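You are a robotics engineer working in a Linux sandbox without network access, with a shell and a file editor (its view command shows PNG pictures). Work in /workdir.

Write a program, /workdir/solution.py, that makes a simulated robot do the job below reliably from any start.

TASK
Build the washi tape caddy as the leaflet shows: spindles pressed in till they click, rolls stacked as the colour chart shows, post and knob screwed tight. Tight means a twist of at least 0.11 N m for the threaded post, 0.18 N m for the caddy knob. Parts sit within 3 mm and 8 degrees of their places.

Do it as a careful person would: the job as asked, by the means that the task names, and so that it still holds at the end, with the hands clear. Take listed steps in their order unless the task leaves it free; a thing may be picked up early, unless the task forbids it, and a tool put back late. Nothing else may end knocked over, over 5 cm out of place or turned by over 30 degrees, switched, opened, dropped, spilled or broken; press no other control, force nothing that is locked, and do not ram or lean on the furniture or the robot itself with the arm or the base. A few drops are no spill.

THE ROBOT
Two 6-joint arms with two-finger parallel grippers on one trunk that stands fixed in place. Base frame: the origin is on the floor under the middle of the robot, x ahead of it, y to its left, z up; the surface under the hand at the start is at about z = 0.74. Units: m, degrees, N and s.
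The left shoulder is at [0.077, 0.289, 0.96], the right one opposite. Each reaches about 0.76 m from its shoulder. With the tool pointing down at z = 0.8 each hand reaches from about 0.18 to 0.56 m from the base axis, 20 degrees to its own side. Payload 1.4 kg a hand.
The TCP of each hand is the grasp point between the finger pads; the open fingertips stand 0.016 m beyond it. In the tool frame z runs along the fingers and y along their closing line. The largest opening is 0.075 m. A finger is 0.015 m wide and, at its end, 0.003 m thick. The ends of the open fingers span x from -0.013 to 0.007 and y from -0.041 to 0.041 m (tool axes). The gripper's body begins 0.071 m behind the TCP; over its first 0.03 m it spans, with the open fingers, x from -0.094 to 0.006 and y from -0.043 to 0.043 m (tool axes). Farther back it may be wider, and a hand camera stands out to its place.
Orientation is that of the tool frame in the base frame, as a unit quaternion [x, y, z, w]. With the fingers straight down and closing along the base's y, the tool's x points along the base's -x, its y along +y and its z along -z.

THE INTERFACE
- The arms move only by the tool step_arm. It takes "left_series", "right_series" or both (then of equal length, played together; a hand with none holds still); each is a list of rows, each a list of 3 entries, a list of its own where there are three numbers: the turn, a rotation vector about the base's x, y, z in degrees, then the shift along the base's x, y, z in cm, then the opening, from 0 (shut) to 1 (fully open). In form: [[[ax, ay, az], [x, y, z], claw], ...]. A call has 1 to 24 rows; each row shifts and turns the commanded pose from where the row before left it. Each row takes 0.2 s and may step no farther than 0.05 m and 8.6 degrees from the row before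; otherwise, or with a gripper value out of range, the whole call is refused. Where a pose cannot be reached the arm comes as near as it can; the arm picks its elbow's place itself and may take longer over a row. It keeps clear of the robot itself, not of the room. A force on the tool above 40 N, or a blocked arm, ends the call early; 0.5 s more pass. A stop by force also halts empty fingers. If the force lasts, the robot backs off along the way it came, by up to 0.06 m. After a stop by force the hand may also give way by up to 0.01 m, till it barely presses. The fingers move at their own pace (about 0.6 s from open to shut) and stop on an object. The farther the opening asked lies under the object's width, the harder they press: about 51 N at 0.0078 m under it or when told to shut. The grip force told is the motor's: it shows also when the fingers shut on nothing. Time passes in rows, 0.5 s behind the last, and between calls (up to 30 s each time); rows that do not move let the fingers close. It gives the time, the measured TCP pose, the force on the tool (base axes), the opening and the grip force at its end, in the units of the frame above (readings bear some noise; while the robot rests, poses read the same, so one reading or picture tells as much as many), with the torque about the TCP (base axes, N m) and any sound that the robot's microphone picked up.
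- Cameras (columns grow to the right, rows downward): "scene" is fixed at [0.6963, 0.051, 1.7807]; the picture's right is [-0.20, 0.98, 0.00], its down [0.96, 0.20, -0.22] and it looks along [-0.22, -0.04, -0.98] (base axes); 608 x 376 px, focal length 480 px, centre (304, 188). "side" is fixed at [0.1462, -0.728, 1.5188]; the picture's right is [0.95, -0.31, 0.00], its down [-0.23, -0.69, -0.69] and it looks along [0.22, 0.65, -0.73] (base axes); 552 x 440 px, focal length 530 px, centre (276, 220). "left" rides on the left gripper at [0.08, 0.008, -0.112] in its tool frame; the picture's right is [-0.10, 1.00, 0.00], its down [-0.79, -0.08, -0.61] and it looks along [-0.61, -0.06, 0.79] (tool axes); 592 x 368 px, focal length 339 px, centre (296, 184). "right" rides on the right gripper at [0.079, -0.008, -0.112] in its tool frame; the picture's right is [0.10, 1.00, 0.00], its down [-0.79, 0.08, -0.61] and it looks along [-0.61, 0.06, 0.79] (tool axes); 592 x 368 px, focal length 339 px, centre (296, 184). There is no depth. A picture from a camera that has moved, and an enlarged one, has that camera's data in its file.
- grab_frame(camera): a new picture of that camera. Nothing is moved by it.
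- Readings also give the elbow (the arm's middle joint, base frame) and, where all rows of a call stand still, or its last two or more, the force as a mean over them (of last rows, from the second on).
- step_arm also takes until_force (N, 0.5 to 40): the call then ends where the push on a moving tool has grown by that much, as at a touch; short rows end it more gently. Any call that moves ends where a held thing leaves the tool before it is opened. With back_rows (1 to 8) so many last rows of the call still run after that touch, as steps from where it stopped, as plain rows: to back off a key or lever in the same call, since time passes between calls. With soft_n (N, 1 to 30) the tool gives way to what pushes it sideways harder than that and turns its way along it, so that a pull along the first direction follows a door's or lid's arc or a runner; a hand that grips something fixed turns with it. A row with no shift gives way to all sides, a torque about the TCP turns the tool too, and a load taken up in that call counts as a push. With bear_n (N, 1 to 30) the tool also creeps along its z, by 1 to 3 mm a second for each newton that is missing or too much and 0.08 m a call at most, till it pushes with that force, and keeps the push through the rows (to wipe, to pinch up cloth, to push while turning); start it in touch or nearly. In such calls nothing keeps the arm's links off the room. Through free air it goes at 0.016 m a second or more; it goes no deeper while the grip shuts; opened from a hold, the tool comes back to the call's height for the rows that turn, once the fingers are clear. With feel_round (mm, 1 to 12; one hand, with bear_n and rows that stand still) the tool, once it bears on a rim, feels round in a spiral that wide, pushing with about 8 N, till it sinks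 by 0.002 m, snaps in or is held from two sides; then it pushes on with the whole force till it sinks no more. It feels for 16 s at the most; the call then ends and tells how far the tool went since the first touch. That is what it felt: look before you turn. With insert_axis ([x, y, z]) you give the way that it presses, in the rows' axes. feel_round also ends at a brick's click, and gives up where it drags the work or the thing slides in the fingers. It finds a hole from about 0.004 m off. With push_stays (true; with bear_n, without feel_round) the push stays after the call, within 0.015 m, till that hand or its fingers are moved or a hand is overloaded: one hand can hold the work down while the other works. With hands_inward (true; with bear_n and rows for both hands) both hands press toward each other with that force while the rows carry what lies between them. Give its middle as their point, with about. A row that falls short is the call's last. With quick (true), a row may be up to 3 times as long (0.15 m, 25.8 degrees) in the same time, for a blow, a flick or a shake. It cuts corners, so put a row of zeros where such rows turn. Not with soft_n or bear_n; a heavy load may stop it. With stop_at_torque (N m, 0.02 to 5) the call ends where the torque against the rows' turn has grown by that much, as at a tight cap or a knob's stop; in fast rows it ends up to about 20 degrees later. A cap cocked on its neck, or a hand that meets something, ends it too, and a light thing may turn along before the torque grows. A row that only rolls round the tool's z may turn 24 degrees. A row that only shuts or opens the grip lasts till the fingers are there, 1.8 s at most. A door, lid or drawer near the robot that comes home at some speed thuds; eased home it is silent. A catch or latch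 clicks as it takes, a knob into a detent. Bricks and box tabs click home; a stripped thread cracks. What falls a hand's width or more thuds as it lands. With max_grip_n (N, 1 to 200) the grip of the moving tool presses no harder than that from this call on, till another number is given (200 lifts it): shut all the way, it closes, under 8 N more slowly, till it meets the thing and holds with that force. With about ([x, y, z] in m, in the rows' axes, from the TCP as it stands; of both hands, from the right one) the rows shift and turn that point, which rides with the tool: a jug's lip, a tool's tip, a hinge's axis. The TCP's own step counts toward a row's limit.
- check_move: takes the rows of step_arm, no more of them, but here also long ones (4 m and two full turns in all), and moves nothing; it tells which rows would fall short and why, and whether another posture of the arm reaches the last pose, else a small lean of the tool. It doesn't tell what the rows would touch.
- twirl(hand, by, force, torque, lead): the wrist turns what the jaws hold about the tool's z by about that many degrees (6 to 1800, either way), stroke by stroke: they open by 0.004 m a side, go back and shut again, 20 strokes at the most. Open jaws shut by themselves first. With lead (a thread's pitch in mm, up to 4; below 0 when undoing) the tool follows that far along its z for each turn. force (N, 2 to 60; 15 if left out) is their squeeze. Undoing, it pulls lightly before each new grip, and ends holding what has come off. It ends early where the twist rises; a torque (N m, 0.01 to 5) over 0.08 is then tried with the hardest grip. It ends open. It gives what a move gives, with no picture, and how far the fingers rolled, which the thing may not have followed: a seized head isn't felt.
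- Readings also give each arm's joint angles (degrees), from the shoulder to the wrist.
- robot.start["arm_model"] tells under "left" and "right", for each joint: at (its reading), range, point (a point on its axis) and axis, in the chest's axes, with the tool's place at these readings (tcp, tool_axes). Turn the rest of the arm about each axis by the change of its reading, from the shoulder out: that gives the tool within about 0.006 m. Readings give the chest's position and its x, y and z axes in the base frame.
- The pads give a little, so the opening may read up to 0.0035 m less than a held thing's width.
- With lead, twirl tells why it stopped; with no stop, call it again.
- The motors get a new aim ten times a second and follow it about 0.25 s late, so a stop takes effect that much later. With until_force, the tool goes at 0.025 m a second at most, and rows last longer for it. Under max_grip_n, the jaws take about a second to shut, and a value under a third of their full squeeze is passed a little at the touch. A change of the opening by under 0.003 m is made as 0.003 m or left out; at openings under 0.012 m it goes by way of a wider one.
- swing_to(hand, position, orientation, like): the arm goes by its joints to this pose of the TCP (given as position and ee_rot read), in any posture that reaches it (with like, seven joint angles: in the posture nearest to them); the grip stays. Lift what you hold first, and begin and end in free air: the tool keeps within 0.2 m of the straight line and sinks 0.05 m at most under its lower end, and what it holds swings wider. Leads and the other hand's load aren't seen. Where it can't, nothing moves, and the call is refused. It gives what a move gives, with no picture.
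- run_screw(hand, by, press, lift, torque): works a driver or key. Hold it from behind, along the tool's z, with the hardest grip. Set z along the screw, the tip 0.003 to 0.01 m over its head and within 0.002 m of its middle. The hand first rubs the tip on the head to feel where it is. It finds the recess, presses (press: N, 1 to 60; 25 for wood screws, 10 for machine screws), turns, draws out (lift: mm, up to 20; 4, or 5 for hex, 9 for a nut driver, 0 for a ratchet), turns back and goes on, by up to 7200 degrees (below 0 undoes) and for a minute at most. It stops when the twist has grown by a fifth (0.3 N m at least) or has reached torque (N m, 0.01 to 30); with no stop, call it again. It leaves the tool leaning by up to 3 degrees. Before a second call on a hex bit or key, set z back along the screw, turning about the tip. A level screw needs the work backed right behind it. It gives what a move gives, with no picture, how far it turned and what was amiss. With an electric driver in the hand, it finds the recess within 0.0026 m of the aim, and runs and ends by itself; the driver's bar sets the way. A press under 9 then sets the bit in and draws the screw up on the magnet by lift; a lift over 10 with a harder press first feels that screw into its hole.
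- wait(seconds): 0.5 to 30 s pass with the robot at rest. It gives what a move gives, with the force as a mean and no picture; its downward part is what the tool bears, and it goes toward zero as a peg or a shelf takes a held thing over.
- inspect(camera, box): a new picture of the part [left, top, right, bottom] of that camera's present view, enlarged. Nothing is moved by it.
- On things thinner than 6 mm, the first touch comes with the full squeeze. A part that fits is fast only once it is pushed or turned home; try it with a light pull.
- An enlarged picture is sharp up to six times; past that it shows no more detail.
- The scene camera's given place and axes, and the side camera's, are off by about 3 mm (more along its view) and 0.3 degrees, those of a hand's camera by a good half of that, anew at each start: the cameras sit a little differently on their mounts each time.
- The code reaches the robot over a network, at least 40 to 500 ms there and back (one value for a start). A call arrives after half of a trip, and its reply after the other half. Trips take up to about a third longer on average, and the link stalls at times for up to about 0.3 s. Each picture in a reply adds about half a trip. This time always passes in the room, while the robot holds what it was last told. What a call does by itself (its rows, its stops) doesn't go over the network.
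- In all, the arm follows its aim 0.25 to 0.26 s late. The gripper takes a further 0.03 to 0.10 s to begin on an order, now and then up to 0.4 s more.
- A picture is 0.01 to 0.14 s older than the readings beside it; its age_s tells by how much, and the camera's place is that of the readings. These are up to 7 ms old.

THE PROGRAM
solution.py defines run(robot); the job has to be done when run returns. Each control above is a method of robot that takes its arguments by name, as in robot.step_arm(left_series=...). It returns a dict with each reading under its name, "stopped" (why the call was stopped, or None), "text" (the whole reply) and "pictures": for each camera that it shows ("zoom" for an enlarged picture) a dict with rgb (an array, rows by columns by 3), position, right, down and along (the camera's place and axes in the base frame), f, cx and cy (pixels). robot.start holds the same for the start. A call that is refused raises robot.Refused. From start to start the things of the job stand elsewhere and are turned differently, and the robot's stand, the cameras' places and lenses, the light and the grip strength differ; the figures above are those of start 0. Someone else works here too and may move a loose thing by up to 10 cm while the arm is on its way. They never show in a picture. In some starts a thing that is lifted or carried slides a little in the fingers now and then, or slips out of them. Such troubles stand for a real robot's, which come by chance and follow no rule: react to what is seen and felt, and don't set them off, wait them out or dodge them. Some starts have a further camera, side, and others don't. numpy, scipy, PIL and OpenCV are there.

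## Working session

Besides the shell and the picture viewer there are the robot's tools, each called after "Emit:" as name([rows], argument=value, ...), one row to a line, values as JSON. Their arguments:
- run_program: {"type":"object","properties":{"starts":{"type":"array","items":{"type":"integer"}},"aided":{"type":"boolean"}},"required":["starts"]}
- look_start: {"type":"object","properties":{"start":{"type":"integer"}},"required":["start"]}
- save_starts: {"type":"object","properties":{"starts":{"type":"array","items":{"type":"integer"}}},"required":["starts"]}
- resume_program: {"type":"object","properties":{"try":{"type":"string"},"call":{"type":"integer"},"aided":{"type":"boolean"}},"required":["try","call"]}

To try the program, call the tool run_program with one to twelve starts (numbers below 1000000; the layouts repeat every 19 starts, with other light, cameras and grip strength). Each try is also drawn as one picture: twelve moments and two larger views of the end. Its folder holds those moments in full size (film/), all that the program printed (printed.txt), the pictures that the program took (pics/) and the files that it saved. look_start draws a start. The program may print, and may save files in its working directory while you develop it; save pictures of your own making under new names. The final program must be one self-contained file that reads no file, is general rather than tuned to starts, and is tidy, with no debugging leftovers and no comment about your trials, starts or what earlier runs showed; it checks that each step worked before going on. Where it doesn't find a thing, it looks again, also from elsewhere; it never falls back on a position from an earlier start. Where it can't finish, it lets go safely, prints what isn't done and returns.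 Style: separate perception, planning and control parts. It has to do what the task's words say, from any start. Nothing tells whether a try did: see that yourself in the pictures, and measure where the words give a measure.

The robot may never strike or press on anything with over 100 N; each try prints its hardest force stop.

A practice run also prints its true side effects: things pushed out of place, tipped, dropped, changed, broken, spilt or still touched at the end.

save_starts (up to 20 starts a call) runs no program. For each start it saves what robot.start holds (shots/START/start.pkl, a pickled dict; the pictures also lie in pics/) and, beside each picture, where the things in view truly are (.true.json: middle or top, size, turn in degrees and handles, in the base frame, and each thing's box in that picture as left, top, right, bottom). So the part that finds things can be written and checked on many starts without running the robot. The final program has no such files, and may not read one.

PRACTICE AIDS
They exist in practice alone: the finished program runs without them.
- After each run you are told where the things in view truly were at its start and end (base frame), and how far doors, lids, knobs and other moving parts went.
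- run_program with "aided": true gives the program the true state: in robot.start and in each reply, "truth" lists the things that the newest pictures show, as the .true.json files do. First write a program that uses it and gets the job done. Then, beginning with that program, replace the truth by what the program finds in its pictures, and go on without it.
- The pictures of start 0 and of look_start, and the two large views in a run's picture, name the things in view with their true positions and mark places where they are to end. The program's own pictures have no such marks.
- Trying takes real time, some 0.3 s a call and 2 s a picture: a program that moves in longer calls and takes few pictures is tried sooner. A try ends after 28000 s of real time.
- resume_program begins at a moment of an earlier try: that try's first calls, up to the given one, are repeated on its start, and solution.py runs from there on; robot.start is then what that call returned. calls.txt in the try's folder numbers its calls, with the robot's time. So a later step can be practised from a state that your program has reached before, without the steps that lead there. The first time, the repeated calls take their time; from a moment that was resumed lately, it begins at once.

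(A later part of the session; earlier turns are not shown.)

View /workdir/runs/013_start5/film.png

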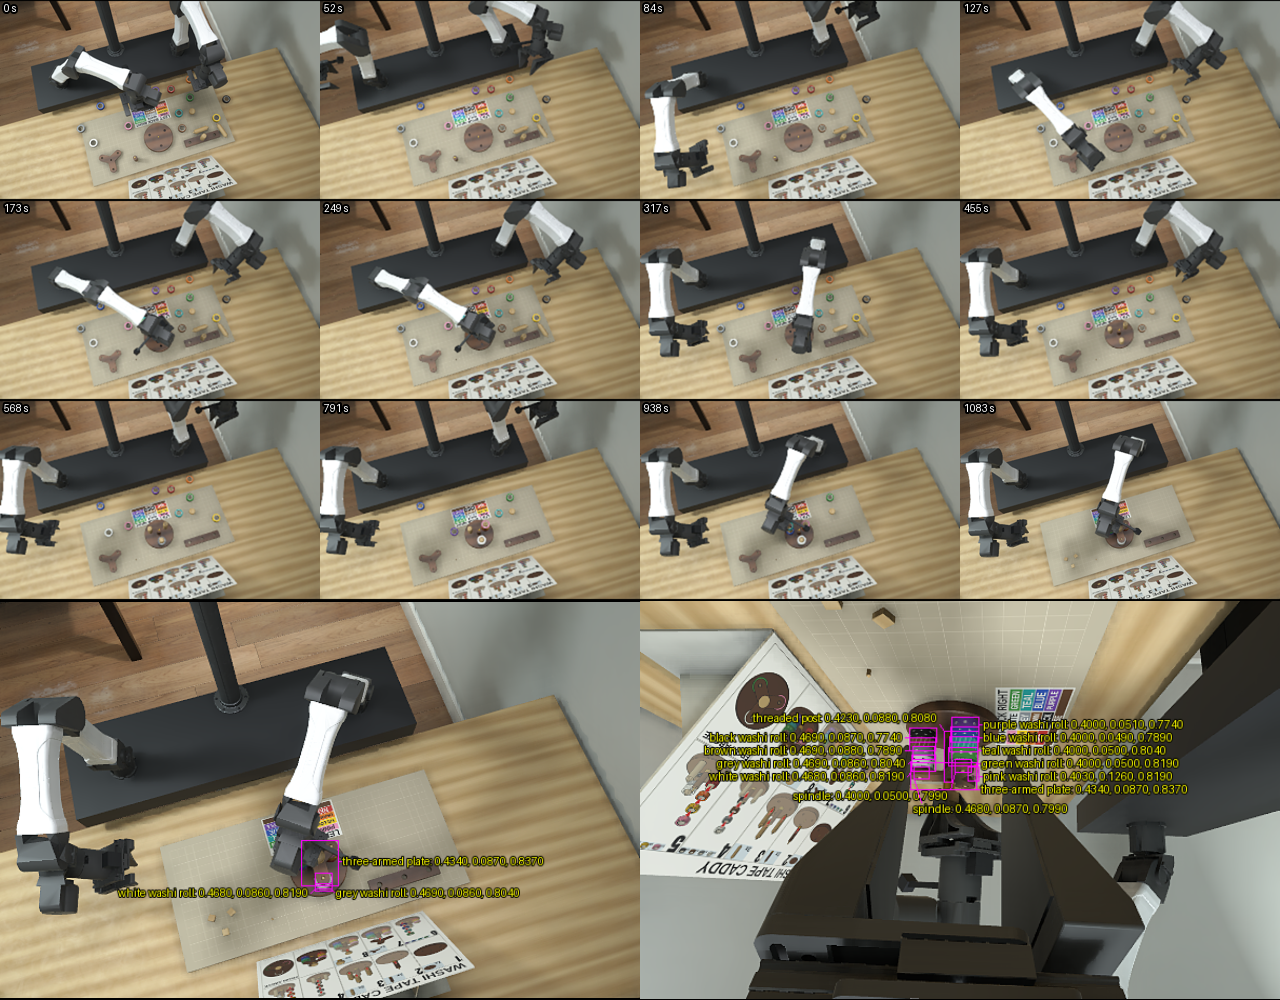

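```bash
cd /workdir && grep -v "follow\|anchor" runs/013_start5/notes.txt | sed 's/ sd=\[[^]]*\]//; s/  */ /g' | cut -c1-170
```

```text
[8] parts 22 {'back': ['black', 'brown', 'grey', 'white'], 'left': ['red', 'orange', 'yellow', 'pink'], 'right': ['purple', 'blue', 'teal', 'green']}
[25] calibration 7 [ 0.74 0.45 -0.58 -1.98 -2.09 0.49] 22
[42] calibration 7 [ 0.23 0.79 0.2 2.23 -0.27 -1.63] 22
[42] CKPT 0 cpu 25.61
[42] STEP post 114.7
[47] pick post right 0.3407 sup=0.80/188 d=[-0.33 0.12 0. 0.99 2.27 -1.39]
[49] shut 0.0187 50.1 [0. 0.11 0.08 0.6 0.57 0.08]
[51] place 0.0891 lean 25
[54] held sup=0.47/247 d=[-0.99 0.56 -0.01 -0.73 -0.57 1.2 ]
[54] align [ 0.95 -0.57 0.17 2.33 3.69 -16.9 ]
[57] held sup=0.46/245 d=[ 0.22 -0.19 -0. -0.1 -0.09 0.07]
[60] held sup=0.50/242 d=[-0.23 -0.09 0. -0.67 -0.62 0.35]
[60] peck 0 before [-0.07 -0.15 -0.24 -0.4 -1.72 -1.02] after [-0.2 0.09 0.13 -0.3 -0.07 -5.73] aside [0. 0.] [3.5, 3.6, 0.9]
[60] stroke 140
[62] seated sup=0.50/199 d=[ 0.01 -0.02 -0. 0.01 -0.06 -0.42] [ 0.03 -0.06 4.33]
[64] turned -135 [-0.34 -0.06 1.04 -0.63 -0.42 -2.93] 0.0187 0.0187 [-4.9, -7.1, 5.0] [-0.24, -0.06, 0.1]
[66] seated sup=0.55/199 d=[-0.06 0.11 0. 0.21 0.01 -0.91] [ 0.13 -0.03 3.84]
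[68] turned -135.3 [-0.3 -0.22 0.69 -1.03 -0.66 -2.63] 0.0187 0.0187 [-5.0, -9.0, 6.2] [-0.15, 0.08, 0.12]
[70] seated sup=0.55/199 d=[ 0.02 0.03 0. -0.11 -0.09 -1.35] [-0.13 -0.08 3.4 ]
[72] turned -135.3 [-0.32 -0.33 0.7 -0.59 -0.64 -2.64] 0.0187 0.0187 [5.5, 3.6, 7.1] [-0.38, 0.4, 0.02]
[74] seated sup=0.56/199 d=[ 0.06 -0.17 0. -0.18 -0.12 -1.68] [-0.05 -0.08 3.07]
[76] turned -135.2 [-0.53 -0.63 0.81 0.42 -1.38 -2.84] 0.0187 0.0187 [-2.9, -7.2, 5.2] [-0.35, 0.21, 0.05]
[78] seated sup=0.57/199 d=[ 0.1 -0.13 0. -0.17 -0.1 -2.13] [-0.08 -0.02 2.62]
[80] turned -135.1 [-0.49 -0.43 0.8 -0.58 -0.88 -3.3 ] 0.0187 0.0187 [-2.8, -6.8, 5.2] [-0.15, 0.32, 0.06]
[82] seated sup=0.58/199 d=[ 0.04 -0.11 0. -0.23 -0.14 -2.56] [-0.16 -0.11 2.19]
[84] turned -135.3 [-0.67 -0.55 0.41 0.4 -0.75 -2.79] 0.0187 0.0187 [-3.3, -8.6, 5.7] [-0.11, -0.02, 0.09]
[86] seated sup=0.62/199 d=[ 0.01 -0.12 0. -0.21 -0.15 -2.94] [-0.12 -0.15 1.81]
[88] turned -135.6 [-0.53 -0.48 0.31 -1.12 -1.54 -3.26] 0.0187 0.0187 [-3.2, -8.5, 3.7] [-0.09, 0.28, 0.06]
[90] seated sup=0.59/199 d=[ 0.08 -0.17 0. -0.2 -0.14 -3.28] [-0.08 -0.08 1.47]
[92] turned -135.5 [-0.67 -0.33 0.53 -1.04 -1.27 -1.57] 0.0187 0.0187 [-4.7, -8.4, 5.6] [-0.14, 0.01, 0.06]
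[94] seated sup=0.58/199 d=[-0.03 -0.13 0. -0.22 -0.15 -3.69] [-0.13 -0.18 1.06]
[96] turned -135.8 [-0.84 -1.04 0.07 1.03 -1.96 -1.11] 0.0187 0.0187 [-3.1, -8.7, 5.0] [-0.06, -0.03, 0.08]
[98] seated sup=0.61/199 d=[ 0.02 -0.15 0. -0.18 -0.11 -4.01] [-0.08 -0.09 0.74]
[100] turned -135.7 [-0.6 -0.29 0.17 -1.42 -1.45 -2.46] 0.0187 0.0187 [-3.9, -8.8, 3.6] [0.0, 0.23, 0.09]
[102] seated sup=0.59/199 d=[ 0.06 -0.1 0. -0.19 -0.08 -4.41] [-0.12 -0.03 0.34]
 [104] stopped in row 12 (right hand): the torque grew by the amount asked; the commanded pose is now the measured one ['stopped in row 12 (right hand): the torque grew b
[104] turned -80.03 [-0.2 -0.48 -0.2 -1.13 -0.2 0.65] 0.0185 0.0185 [0.5, 0.1, 0.8] [0.05, 0.05, -0.06]
[106] seated sup=0.55/199 d=[-0.1 0.1 -0. 0.19 -0.02 -4.54] [ 0.12 -0.09 0.21]
 [108] stopped in row 3 (right hand): the torque grew by the amount asked; the commanded pose is now the measured one ['stopped in row 3 (right hand): the torque grew by 
[108] turned -1.091 [ 0.2 -1.24 -1.05 0.26 0.02 -3.58] 0.0187 0.0187 [-8.5, -7.6, 0.9] [0.0, 0.12, 0.06]
[110] seated sup=0.57/199 d=[ 0.11 -0.15 0. -0.1 -0.06 -4.18] [0. 0.02 0.57]
[113] seated sup=0.58/392 d=[ 0.03 -0.04 0. 0.14 0.01 -4.49] [0.17 0.03 0.26]
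[113] CKPT 1 cpu 37.01
[113] STEP back spindle 293.1
[116] pick spindle left 0.1648 sup=0.75/158 d=[-0.08 -0.42 -0. 0.46 2.35 1.01]
[118] shut 0.0218 50.2 [ 0.17 -0.35 0.38 0.21 -0.41 0.52]
[120] place 0.009055 lean 15
[123] held sup=0.78/170 d=[ 0.05 -0.1 -0. -0.29 -0.06 -0.41]
[123] align [ -0.24 -0.18 -0.83 2.17 -0.47 -15.23]
[126] held sup=0.75/180 d=[ 0.19 0.4 0. 0.24 -0.09 -0.24]
[129] held sup=0.72/166 d=[ 0.19 -0.25 0. -0.01 -0.02 0.1 ]
[129] peck 0 before [-0.3 -0.08 -0.26 -1.2 0.31 -1.43] after [ 0.14 0.06 -0.06 -1.31 0.76 -0.39] aside [0. 0.] [-0.2, -1.2, 9.5]
[132] held sup=0.76/143 d=[-0.04 -0.2 0. -0.04 0.04 -0.01]
[132] peck 1 before [-0.14 -0.06 0.06 1.31 -0.76 3.89] after [ 0.04 -0.36 -0.34 0.2 0.14 -7.21] aside [-0. 0.] [-0.2, -0.4, 1.8]
[133] press 10 [ 0.02 0.23 -0. -0.99 0.42 -1.15] [2.0, -2.2, 13.4] [0.01, -0.03, 0.05]
 [134] None ['heard: snap']
[134] press 15 [-0.11 0.01 -0.02 -1.38 0.41 -2.61] [2.4, -2.2, 17.7] [0.19, 0.05, 0.03]
[135] eased [-0.01 -0.11 0. -0.08 -0.07 -0.41] [2.3, -0.7, 2.5]
[139] seated sup=0.72/221 d=[ 0.06 -0.12 -0. 0.15 0.12 -5. ] [ 0.22 0.16 -0. ]
[139] CKPT 2 cpu 43.47
[139] STEP left spindle 327.5
[141] pick spindle left 3.507 sup=0.91/158 d=[ 0.1 0.01 0.21 -9.84 2.8 1.52]
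[144] pick spindle left 1.721 sup=0.91/182 d=[-0.03 -0. 0.22 -0.8 -1.64 -0.09]
[146] shut 0.0218 49.7 [ 0. -0.15 -0.22 0.3 -0.84 0.3 ]
[148] place 0.0233 lean 65
[151] held sup=0.65/274 d=[-0.09 1.03 0.01 3.18 0.66 -0.17]
[151] align [ -0.26 -1.17 -0.15 2.56 -1.53 -14.73]
[154] held sup=0.65/247 d=[ 0.03 -0.11 0.01 -2.81 -0.76 0.07]
[157] held sup=0.66/202 d=[ 0.07 0.17 -0. -0.15 -0.16 -0.12]
[157] peck 0 before [ 0.18 0.12 -0.46 -0.05 1.36 0.01] after [ 0.3 0.17 0.12 -0.57 -0.02 -5.3 ] aside [0. 0.] [-0.1, 0.3, 2.2]
[158] press 10 [ 0.1 0.33 -0.46 -1.59 0. -1.74] [-3.1, 1.2, 13.8] [-0.07, 0.21, -0.03]
 [159] None ['heard: snap']
[159] press 15 [ 0.38 0.54 -0.53 -2.3 0.7 -3.48] [-2.8, 0.1, 17.1] [-0.06, 0.17, 0.01]
[160] eased [ 0.33 -0.23 0.62 -0.2 0.77 -0.4 ] [-1.7, 0.5, 2.3]
[164] seated sup=0.54/230 d=[-0.15 0.04 0. -0.08 0.39 -5.05] [-0.11 0.31 -0.05]
[164] CKPT 3 cpu 49.57
[164] STEP right spindle 366.7
[166] pick spindle left 5.987 sup=0.92/114 d=[ 0. -0.01 -0.23 -2.06 5.12 3.83]
[168] shut 0.0214 50.2 [-0.11 0.2 -0.12 -0.02 -0.99 -0.06]
[169] set down spindle [0.26 0.05 0.76] 0.8763
[177] pick spindle right 2.294 sup=0.85/180 d=[ 0.06 0.1 -0.81 -2.27 -2.41 0.25]
[180] shut 0.0216 49.7 [-0.1 0.14 0.04 0.62 -0.32 -0.53]
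[182] place 0.003754 lean 65
[185] held sup=0.51/271 d=[ 0.18 0.12 -0.01 -0.24 -3.15 -0.06]
[185] align [ 1. -1.75 -1.66 -1.1 3.12 -12.45]
[188] held sup=0.52/270 d=[ 1.12 0.05 0.01 0. -0.11 -0.07]
[191] held sup=0.51/234 d=[0.08 0.05 0. 0.11 0.72 0.07]
[191] peck 0 before [-0.88 0.38 -0.37 -2. 0.89 0.07] after [ 1.42 -0.61 0.09 2.4 3.58 -0.43] aside [0. 0.] [-2.3, -2.9, 5.9]
[191] align [-1.42 0.61 -0.09 -2.4 -3.58 3.93]
[194] held sup=0.51/270 d=[-0.12 -0.03 0. -0.02 -0.41 -0.19]
[197] held sup=0.52/255 d=[-1.8 0.05 -0.03 0.01 0.79 -0.01]
[197] peck 1 before [-0.2 -0.37 0.4 2.26 1.97 2.23] after [-1.31 -0.48 0.12 0.88 0.01 -0.45] aside [-0. 0.] [-2.8, -1.6, 3.5]
[200] held sup=0.51/248 d=[ 1.95 -0.07 0.04 -0.11 -1.43 -0.1 ]
[200] peck 2 before [ 1.31 0.48 -0.12 -0.88 -0.01 3.95] after [ 2.26 -1.01 0.34 0.11 0.77 -0.77] aside [ 0. -0.] [-2.7, -2.8, 3.7]
[203] held sup=0.53/229 d=[-1.41 0.14 -0.02 0.07 0.69 0.3 ]
[203] peck 3 before [-2.26 1.01 -0.34 -0.11 -0.77 4.27] after [-1.24 -0.09 -0.28 0.36 -3.01 -3.65] aside [0. 0.] [-0.1, -0.3, 1.9]
 [204] None ['heard: snap']
[204] press 10 [-0.8 0.48 -0.21 -1.79 -2.43 -2.72] [-2.6, -3.8, 12.0] [0.17, -0.1, -0.09]
[205] eased [-0.02 0.16 0.38 -1.15 0.16 1.19] [-1.4, -4.4, 0.8]
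[209] seated sup=0.49/262 d=[ 0.06 -0.04 0. 0. -0.01 -4.72] [0.03 0.02 0.28]
[209] CKPT 4 cpu 73.65
[209] STEP black roll 449.2
[213] pick black roll left 1.551 sup=0.95/151 d=[ 0.41 -0.09 0. 0.26 4. 1.03]
[215] shut 0.0394 13.7 [ 0.08 -0.12 -0.1 0.87 -0.02 -0.53]
[217] place 0.5457 lean 10
[220] held sup=0.58/152 d=[-0.17 0.09 -0. 0.23 -0.26 1.15]
[223] held sup=0.82/149 d=[ 0.29 0.46 0. 0.13 -0.17 -0.26]
[223] peck 0 before [ 0.15 -0.02 -1.13 1.92 -0.76 -25.53] after [ 0.38 0.57 -0.03 -0. 0.61 -5.58] aside [0. 0.] [1.4, -0.8, 0.3]
[224] slid [ 0.16 0.03 -0.4 0.68 -0.05 0.73] [1.1, 0.7, 0.4]
[228] seated sup=0.84/225 d=[ -0. -0.44 0. 1.41 0.04 -33. ] [ 1.46 0.04 -0. ]
[228] CKPT 5 cpu 78.01
[228] STEP brown roll 483.8
[230] pick brown roll left 1.623 sup=0.92/150 d=[-0.1 -0.01 0. 1.27 1.95 -0.29]
[232] shut 0.0383 12.2 [0.24 0.23 0.17 0.78 0.24 0.6 ]
[234] place 0.5015 lean 10
[237] held sup=0.53/189 d=[-0.02 -0.11 -0. -0.4 -0.07 0.85]
[240] held sup=0.67/185 d=[ 0.01 1.09 0.01 0.52 -0.06 -0.45]
[240] peck 0 before [ 0.05 0.26 -0.76 3.78 0.33 -24.88] after [ 0.27 1.14 0.26 1.75 -0.08 -5.51] aside [0. 0.] [-3.3, 3.0, -0.1]
[241] slid [ 0.31 0.11 -0.1 1.27 0.43 0.26] [3.5, -1.5, 2.9]
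[245] seated sup=0.72/187 d=[ -0.56 0.39 -0. 1.73 1.17 -25.85] [ 1.68 1.09 -0.35]
[245] CKPT 6 cpu 82.55
[245] STEP grey roll 507.5
[248] pick grey roll right 2.238 sup=0.95/151 d=[-0.16 0.03 0. -2.48 0.53 1.89]
[251] shut 0.0396 12.6 [-0.03 0.35 0.13 -0.24 0.31 -0.17]
[253] place 1.123 lean 30
[256] held sup=0.83/206 d=[-0.24 -0.03 0. 0.05 0.09 -0.12]
[259] held sup=0.80/181 d=[-0.18 -0.23 -0.01 0.13 0.11 -0.09]
[259] peck 0 before [ -0.18 -1.07 -1.33 3.6 0.8 -25.12] after [ 0.05 -0.02 -0.38 1.1 -1.22 -6.78] aside [0. 0.] [3.4, 1.9, 1.1]
[260] slid [ 0.05 -0.03 -0.38 0.58 -0.44 0.62] [0.5, 0.6, 1.0]
[264] seated sup=0.76/244 d=[ -0.2 0.11 -0. 1.44 -0.31 -18.08] [ 1.43 -0.33 -0.08]
[264] CKPT 7 cpu 86.9
[264] STEP white roll 536
[266] pick white roll right 2.673 sup=0.06/151 d=[ 0.04 -0. -0. -0.66 -3.33 0.6 ]
[266] MISHAP the white roll is not where it was
[266] STEP white roll 541.1
[282] pick white roll left 2.205 sup=0.89/151 d=[-0.13 -0.1 0. 0.64 0.09 1.88]
[284] shut 0.0398 11.5 [-0.16 -0.19 -0.13 -0.55 0.05 0.72]
[286] place 0.5084 lean 20
[289] held sup=0.81/211 d=[-0.23 0.85 -0.01 -0.09 -0.21 0.24]
[292] held sup=0.79/208 d=[ 0.2 -0.29 -0.01 -0.02 0.03 -0.17]
[292] peck 0 before [ -0.15 -0.86 -0.06 1.36 0.45 -25.24] after [-0.07 -0.35 0.22 -0.32 -0.39 -5.6 ] aside [0. 0.] [0.2, 0.5, 0.4]
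[293] slid [-0.06 -0.24 0.22 -0.16 0.4 0.02] [-1.9, 1.2, 3.2]
[297] seated sup=0.82/269 d=[ 0.2 -0.03 -0. -0.23 -0.51 -10.15] [-0.23 -0.48 0.35]
[297] CKPT 8 cpu 97.65
[297] STEP red roll 595.3
[299] pick red roll left 2.006 sup=0.93/134 d=[-0.03 -0.04 0. -1.39 1.29 0.88]
[301] shut 0.0382 14.6 [-0.07 0.11 0.01 0.88 -0.5 -0.27]
[303] place 0.6093 lean 25
[306] held sup=0.74/242 d=[-0.36 0.16 0. -0.13 -0.82 0.04]
[309] held sup=0.75/245 d=[-0.51 0.1 -0. 0.05 -0.07 0.18]
[309] peck 0 before [ -0.26 -0.72 0.46 2.23 0.03 -23.11] after [-0.39 -0.12 -0.03 0. -1.25 -4.64] aside [0. 0.] [-0.6, -0.1, 1.7]
[310] slid [-0.47 -0.03 -0.04 0.01 -1.4 1.24] [1.5, 0.2, -0.2]
[314] seated sup=0.66/162 d=[ 0.08 0.24 -0. 0.54 -1.31 -29.67] [ 0.51 -1.3 3.33]
[314] MISHAP the red roll is not seen to be home
[314] STEP red roll 621.7
[325] seated sup=0.74/179 d=[ -0.41 -0.21 -0. 0.82 -1.63 -33.08] [ 0.84 -1.68 -0.08]
[325] CKPT 9 cpu 105.1
[325] STEP orange roll 650.6
[327] pick orange roll left 4.141 sup=0.96/103 d=[-0.05 0.02 0. -1.79 1.24 1.15]
[329] shut 0.0398 12.4 [ 0.11 -0.02 0.18 0.68 -0.06 -0.6 ]
[331] place 1.472 lean 30
[334] held sup=0.81/210 d=[ 0.34 -0.12 -0. 0.11 0.37 1.6 ]
[337] held sup=0.77/216 d=[ 0.78 -0.22 -0. 0.12 0.12 -0.64]
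[337] peck 0 before [ -1.12 -0.41 0.01 1.89 -2.89 -24.69] after [ 0.93 -0.34 0.32 -0.05 -0.62 -5.53] aside [0. 0.] [-1.5, -0.1, 1.1]
[338] slid [ 0.63 0.01 0.31 0.67 -0.32 -0.26] [-0.6, 0.1, 0.6]
[342] seated sup=0.78/138 d=[ 0.17 -0.58 0. 0.54 -1.2 -25.14] [ 0.62 -1.17 0.37]
[342] CKPT 10 cpu 110.4
[342] STEP yellow roll 677.7
[345] pick yellow roll left 1.421 sup=0.91/149 d=[ 0.03 -0.13 -0. -1.06 2.6 0.23]
[347] shut 0.0396 14.4 [ 0.05 -0.15 0.11 0.98 1.47 -0.99]
[349] place 0.7214 lean 7.042e-15
[352] held sup=0.51/213 d=[ 0.24 -0.15 -0. -0.32 0.45 1.75]
[355] held sup=0.70/210 d=[ 0.84 0.33 -0. 0.02 0. 0. ]
[355] peck 0 before [ -0.14 0.59 -0.12 0.88 -0.7 -26.36] after [ 1.21 0.42 0.22 0.27 0.48 -4.85] aside [0. 0.] [0.3, -0.3, 1.6]
[356] slid [0.37 0.09 0.5 0.94 0.9 1.49] [-1.7, 0.4, 4.1]
[360] seated sup=0.61/196 d=[ 0.53 0.12 -0. 1. 0.3 -17.78] [0.98 0.37 0.22]
[360] CKPT 11 cpu 115.6
[360] STEP pink roll 706.2
[362] pick pink roll left 1.436 sup=0.93/149 d=[-0.11 -0.05 0. -0.45 -0.19 0.86]
[364] shut 0.0396 13.2 [-0.09 -0.1 0.18 0.21 0.63 -0.59]
[366] place 0.6098 lean 6.985e-15
[369] held sup=0.73/220 d=[-0.79 0.8 -0.01 0.86 0.41 1.12]
[372] held sup=0.71/218 d=[ 0. -0.04 -0. 0.15 0. -0.28]
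[372] peck 0 before [ 0.57 -0.39 -0.48 -0.92 -1.91 -25.85] after [-0.16 0.3 -0.19 0.42 -0.57 -5.32] aside [0. 0.] [-1.1, 0.6, -0.1]
[373] slid [-0.15 0.3 -0.3 -0.29 -0.87 0.64] [1.7, 1.3, 3.2]
[377] seated sup=0.79/256 d=[ -0.55 0.61 0. 0.33 -0.44 -10.02] [ 0.25 -0.51 0.48]
[377] CKPT 12 cpu 121.3
[377] STEP purple roll 731.5
[379] pick purple roll left 2.072 sup=0.89/103 d=[-0.04 -0.06 0. -0.64 1.01 1.21]
[381] shut 0.0389 11.3 [-0.02 0.12 -0.03 -0.92 -1.11 -1. ]
[383] place 0.8669 lean 30
[387] held sup=0.30/167 d=[ 6.98 -8.46 0.01 -0.92 -0.02 -5.25]
[387] MISHAP the purple roll is not seen in the hand
[387] STEP purple roll 750.8
[388] set down purple roll [ 0.38 -0.03 0.75] 0.9625
[409] pick purple roll left 1.287 sup=0.94/149 d=[-0.14 0.23 0. -0.14 1.38 0.21]
[413] shut 0.0396 12.6 [-0.21 -0.35 -0.08 1.64 -0.97 1.78]
[415] place 0.229 lean 7.022e-15
[418] held sup=0.68/216 d=[ 0.48 -0.23 0. 0.01 0.24 3.23]
[421] held sup=0.71/212 d=[ 0.38 -0.43 0.01 -0.04 -0.14 -0.33]
[421] peck 0 before [ -0.18 0.36 0.1 -0.42 0.98 -28.93] after [ 0.28 -0.54 -0.1 -0.97 0.51 -5.87] aside [0. 0.] [-0.3, 0.6, 0.5]
[422] slid [ 0.28 -0.54 0.05 0.06 1. 0.46] [-1.0, 0.8, 2.8]
[426] seated sup=0.70/238 d=[ 0.3 0.09 0. 0.14 0.7 -32.87] [0.13 0.74 0.13]
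[426] CKPT 13 cpu 135.7
[426] STEP blue roll 822.4
[429] pick blue roll left 2.453 sup=0.87/103 d=[-0.02 0.07 -0. -1.47 -0.74 1.44]
[431] shut 0.0383 14.8 [-0.29 0.15 0.27 -0.65 0.92 -0.31]
[433] place 1.045 lean 30
[437] held sup=0.32/235 d=[ 7.12 -8.36 -0.01 -0.55 -0.53 -17.08]
[437] MISHAP the blue roll is not seen in the hand
[437] STEP blue roll 846.8
[438] set down blue roll [ 0.38 -0.03 0.75] 0.7364
[459] pick blue roll left 1.498 sup=0.92/149 d=[-0.07 0.16 0. -0.65 1.02 -0.28]
[462] shut 0.0394 11.3 [-0.18 -0. -0.29 0.62 0.05 0.3 ]
[464] place 0.52 lean 7.031e-15
[467] held sup=0.64/213 d=[ 0.7 -0.66 0. 0.44 0.9 1.39]
[470] held sup=0.67/211 d=[-0.45 0.49 0.01 0.01 -0.26 -0.49]
[470] peck 0 before [ -0.32 0.76 -0.13 -0.28 -1.74 -26.09] after [-0.16 0.74 0.07 0.14 -1.48 -4.64] aside [0. 0.] [-0.4, 0.5, 0.9]
[471] slid [ 0.08 0.24 0.07 -0.32 -0.84 0.7 ] [0.4, -0.4, 0.9]
[475] seated sup=0.75/247 d=[ 0.23 -0.1 0. 0.28 -0.34 -25.05] [ 0.29 -0.31 0.45]
[475] CKPT 14 cpu 151.5
[475] STEP teal roll 918.8
[477] pick teal roll left 1.51 sup=0.86/149 d=[-0.01 0.16 0. 0.3 1.38 -0.6 ]
[479] shut 0.0392 13.1 [-0.06 0.23 0.32 0.71 0.4 -0.1 ]
[481] place 0.6321 lean 7.031e-15
[484] held sup=0.62/209 d=[-0.55 0.27 0. 0.42 0.83 1.56]
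[487] held sup=0.66/206 d=[-0.72 0.49 -0. -0.05 -0.12 -0.57]
[487] peck 0 before [ 0.88 -0.63 -0.16 1.46 1.6 -24.67] after [-0.94 0.64 0.16 -0.27 -0.53 -4.78] aside [0. 0.] [0.7, 0.2, 0.1]
[488] slid [-0.07 0.17 -0.18 0.15 -0.1 0.9 ] [-0.2, 1.7, 1.5]
[492] seated sup=0.66/254 d=[ -0.27 -0.23 -0. 0.39 -0. -17.55] [ 0.42 -0.04 0.45]
[492] CKPT 15 cpu 157.7
[492] STEP green roll 948.8
[494] pick green roll left 1.584 sup=0.92/149 d=[ 0.12 -0.11 -0. 0.08 1.07 -0.57]
[496] shut 0.0398 12.2 [ 0.06 0.28 -0.09 -0.95 -0.11 -0.36]
[498] place 0.6875 lean 7.021e-15
[501] held sup=0.63/212 d=[ 0.11 0.05 -0. 0.27 0.72 1.2 ]
[504] held sup=0.69/205 d=[ 0.26 -0.55 0.01 0.25 0.11 0.06]
[504] peck 0 before [ 0.19 -0.17 -0.09 2. 0.18 -26.35] after [ 0.08 -0.26 -0. 0.54 0.02 -5.94] aside [0. 0.] [-1.6, -0.2, 1.0]
[505] slid [ 0.08 -0.26 -0. 0.21 0.28 0.83] [0.7, -0.6, 3.1]
[509] seated sup=0.72/280 d=[-0.36 -0.17 -0. -0.18 0.29 -9.94] [-0.16 0.25 0.56]
[509] CKPT 16 cpu 163.2
[509] STEP plate 973.9
[512] pick plate right 1.36 sup=0.86/123 d=[-0.17 -0.23 -0.06 0.09 -0.4 -0.42]
[515] shut 0.0315 29.5 [-0.28 -0.15 -0.1 0.29 -0.44 0.41]
[517] place 0.7693 lean 35
[520] held sup=0.64/505 d=[ 0.02 0.32 -0.2 -1.59 -0.04 0.99]
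[520] align [ -0.69 -0.8 -0.33 5.44 -1.38 -16.94]
[523] held sup=0.61/496 d=[ 0.02 -0.03 -0.11 -0.03 -0.02 -0.06]
[526] held sup=0.57/495 d=[ 0.06 0.02 0.04 -0.67 -0.03 0.4 ]
[526] peck 0 before [-0.05 -0.25 0.07 0.56 -0.17 -0.62] after [-0.1 -0.07 -0.38 -0.09 -0.35 -5.69] aside [0. 0.] [0.9, 1.7, 0.6]
[529] held sup=0.56/487 d=[-0.31 0.06 0.05 0.22 0.03 0. ]
[529] peck 0 before [0.1 0.07 0.38 0.09 0.35 1.19] after [ 0.01 -0.21 -0.17 0.32 -0.65 -5.85] aside [0. 0.] [0.1, 1.4, -0.1]
[530] slid [-0.02 -0.2 -0.06 0.55 -0.16 0.44] [-0.4, 0.9, 0.7]
[534] seated sup=0.51/486 d=[ 0.23 0.14 -0.06 0.47 -0.31 -7.5 ] [ 0.46 -0.3 0.5 ]
[534] CKPT 17 cpu 171.4
[534] STEP knob 1010
[537] pick knob left 0.1976 sup=0.88/88 d=[0.06 0.06 0. 0.09 1.76 0.22]
[539] shut 0.0302 49.4 [-0.02 0.12 -0.02 0.52 1.24 0.12]
[541] place 0.1804 lean 7.018e-15
[544] held sup=0.66/134 d=[ 0.18 -0.01 -0. 0.64 0.98 1.28]
[544] align [ -0.02 -0.05 -0.45 1.45 -1.12 -17.99]
[547] held sup=0.75/132 d=[ 0.18 -0.33 -0. -0.01 -0. -0.2 ]
[550] held sup=0.72/133 d=[-0.52 0.3 -0.01 -0.08 -0.14 -0.25]
[550] peck 0 before [-0.2 0.28 -0.06 -0.17 -0.08 -0.3 ] after [-0.15 -0.21 -0.03 0.28 0.23 -1.01] aside [0. 0.] [3.1, -3.8, 9.4]
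[553] held sup=0.71/131 d=[-0.09 -0.06 -0. 0.05 -0.02 -0.02]
[553] peck 1 before [ 0.15 0.21 0.03 -0.28 -0.23 4.51] after [ 0.1 -0.37 -0.04 0.7 0.16 -0.93] aside [-0. 0.] [4.0, -3.1, 10.1]
[556] held sup=0.70/132 d=[-0.34 0.02 -0. -0.03 0.02 0.06]
[556] peck 2 before [-0.1 0.37 0.04 -0.7 -0.16 4.43] after [-0.23 -0.57 -0.06 0.63 0.2 -0.92] aside [ 0. -0.] [3.0, -2.2, 9.6]
[559] held sup=0.71/130 d=[ 0. -0.09 0. 0.1 0.01 0.01]
[559] peck 3 before [ 0.23 0.57 0.06 -0.63 -0.2 4.42] after [ 0.21 -0.65 -0.18 0.8 0.24 -0.87] aside [0. 0.] [2.3, -3.4, 11.4]
[562] held sup=0.69/131 d=[-0.22 0.2 0. -0.01 -0.01 -0.03]
[562] peck 4 before [-0.21 0.65 0.18 -0.8 -0.24 4.37] after [ 0.03 -0.52 -0.18 0.12 -0.02 -0.96] aside [-1.31 -0.18] [3.4, -3.5, 9.7]
[565] held sup=0.77/131 d=[-0.16 -0.01 -0. -0.1 -0.09 -0.18]
[565] peck 5 before [-0.03 0.52 0.18 -0.12 0.02 4.46] after [ 0.23 -0.62 -0.18 0.53 -0.12 -0.97] aside [ 1.08 -0.76] [0.7, -0.3, 8.3]
[568] held sup=0.71/132 d=[-0.11 -0.06 -0. 0.01 0.06 0.12]
[568] peck 6 before [-0.23 0.62 0.18 -0.53 0.12 4.47] after [ 0.05 -0.85 -0.21 0.45 -0.11 -0.87] aside [-0. 0.] [0.0, -0.6, 7.6]
[571] held sup=0.77/130 d=[ 1.33 -1.03 -0.02 0.04 -0.02 0.05]
[571] peck 7 before [-0.05 0.85 0.21 -0.45 0.11 4.37] after [ 1.52 -1.58 -0.12 0.35 0.61 -0.73] aside [-0.68 -1.13] [0.4, -1.3, 10.0]
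[574] held sup=0.75/134 d=[-0.28 0.64 0.01 -0.07 -0.04 -0.13]
[574] peck 8 before [-1.52 1.58 0.12 -0.35 -0.61 4.23] after [ 0.08 -0.14 -0.45 -0.6 -2.06 0.85] aside [1.27 0.36] [0.9, -2.7, 12.2]
[577] held sup=0.74/132 d=[ 0.36 -0.24 0. 0.07 0.04 0.2 ]
[577] peck 9 before [-0.08 0.14 0.45 0.6 2.06 2.65] after [ 0.78 -0.61 -0.19 0.39 0.5 -0.99] aside [-0. 0.] [2.8, -2.4, 10.8]
[580] held sup=0.69/131 d=[ 0.27 -0.13 0. -0.17 -0. -0. ]
[580] peck 10 before [-0.78 0.61 0.19 -0.39 -0.5 4.49] after [ 0.72 -0.63 -0.38 0.55 0.07 -0.88] aside [ 0.45 -1.24] [3.5, -2.8, 10.3]
[583] held sup=0.67/133 d=[-0.13 0.17 0. -0.03 0.06 0.07]
[583] peck 11 before [-0.72 0.63 0.38 -0.55 -0.07 4.38] after [ 0.13 -0.19 -0.26 0.48 0.71 -1.1 ] aside [0.52 1.22] [0.7, -1.9, 11.0]
[583] MISHAP the knob does not go on
[583] STEP knob 1081
```

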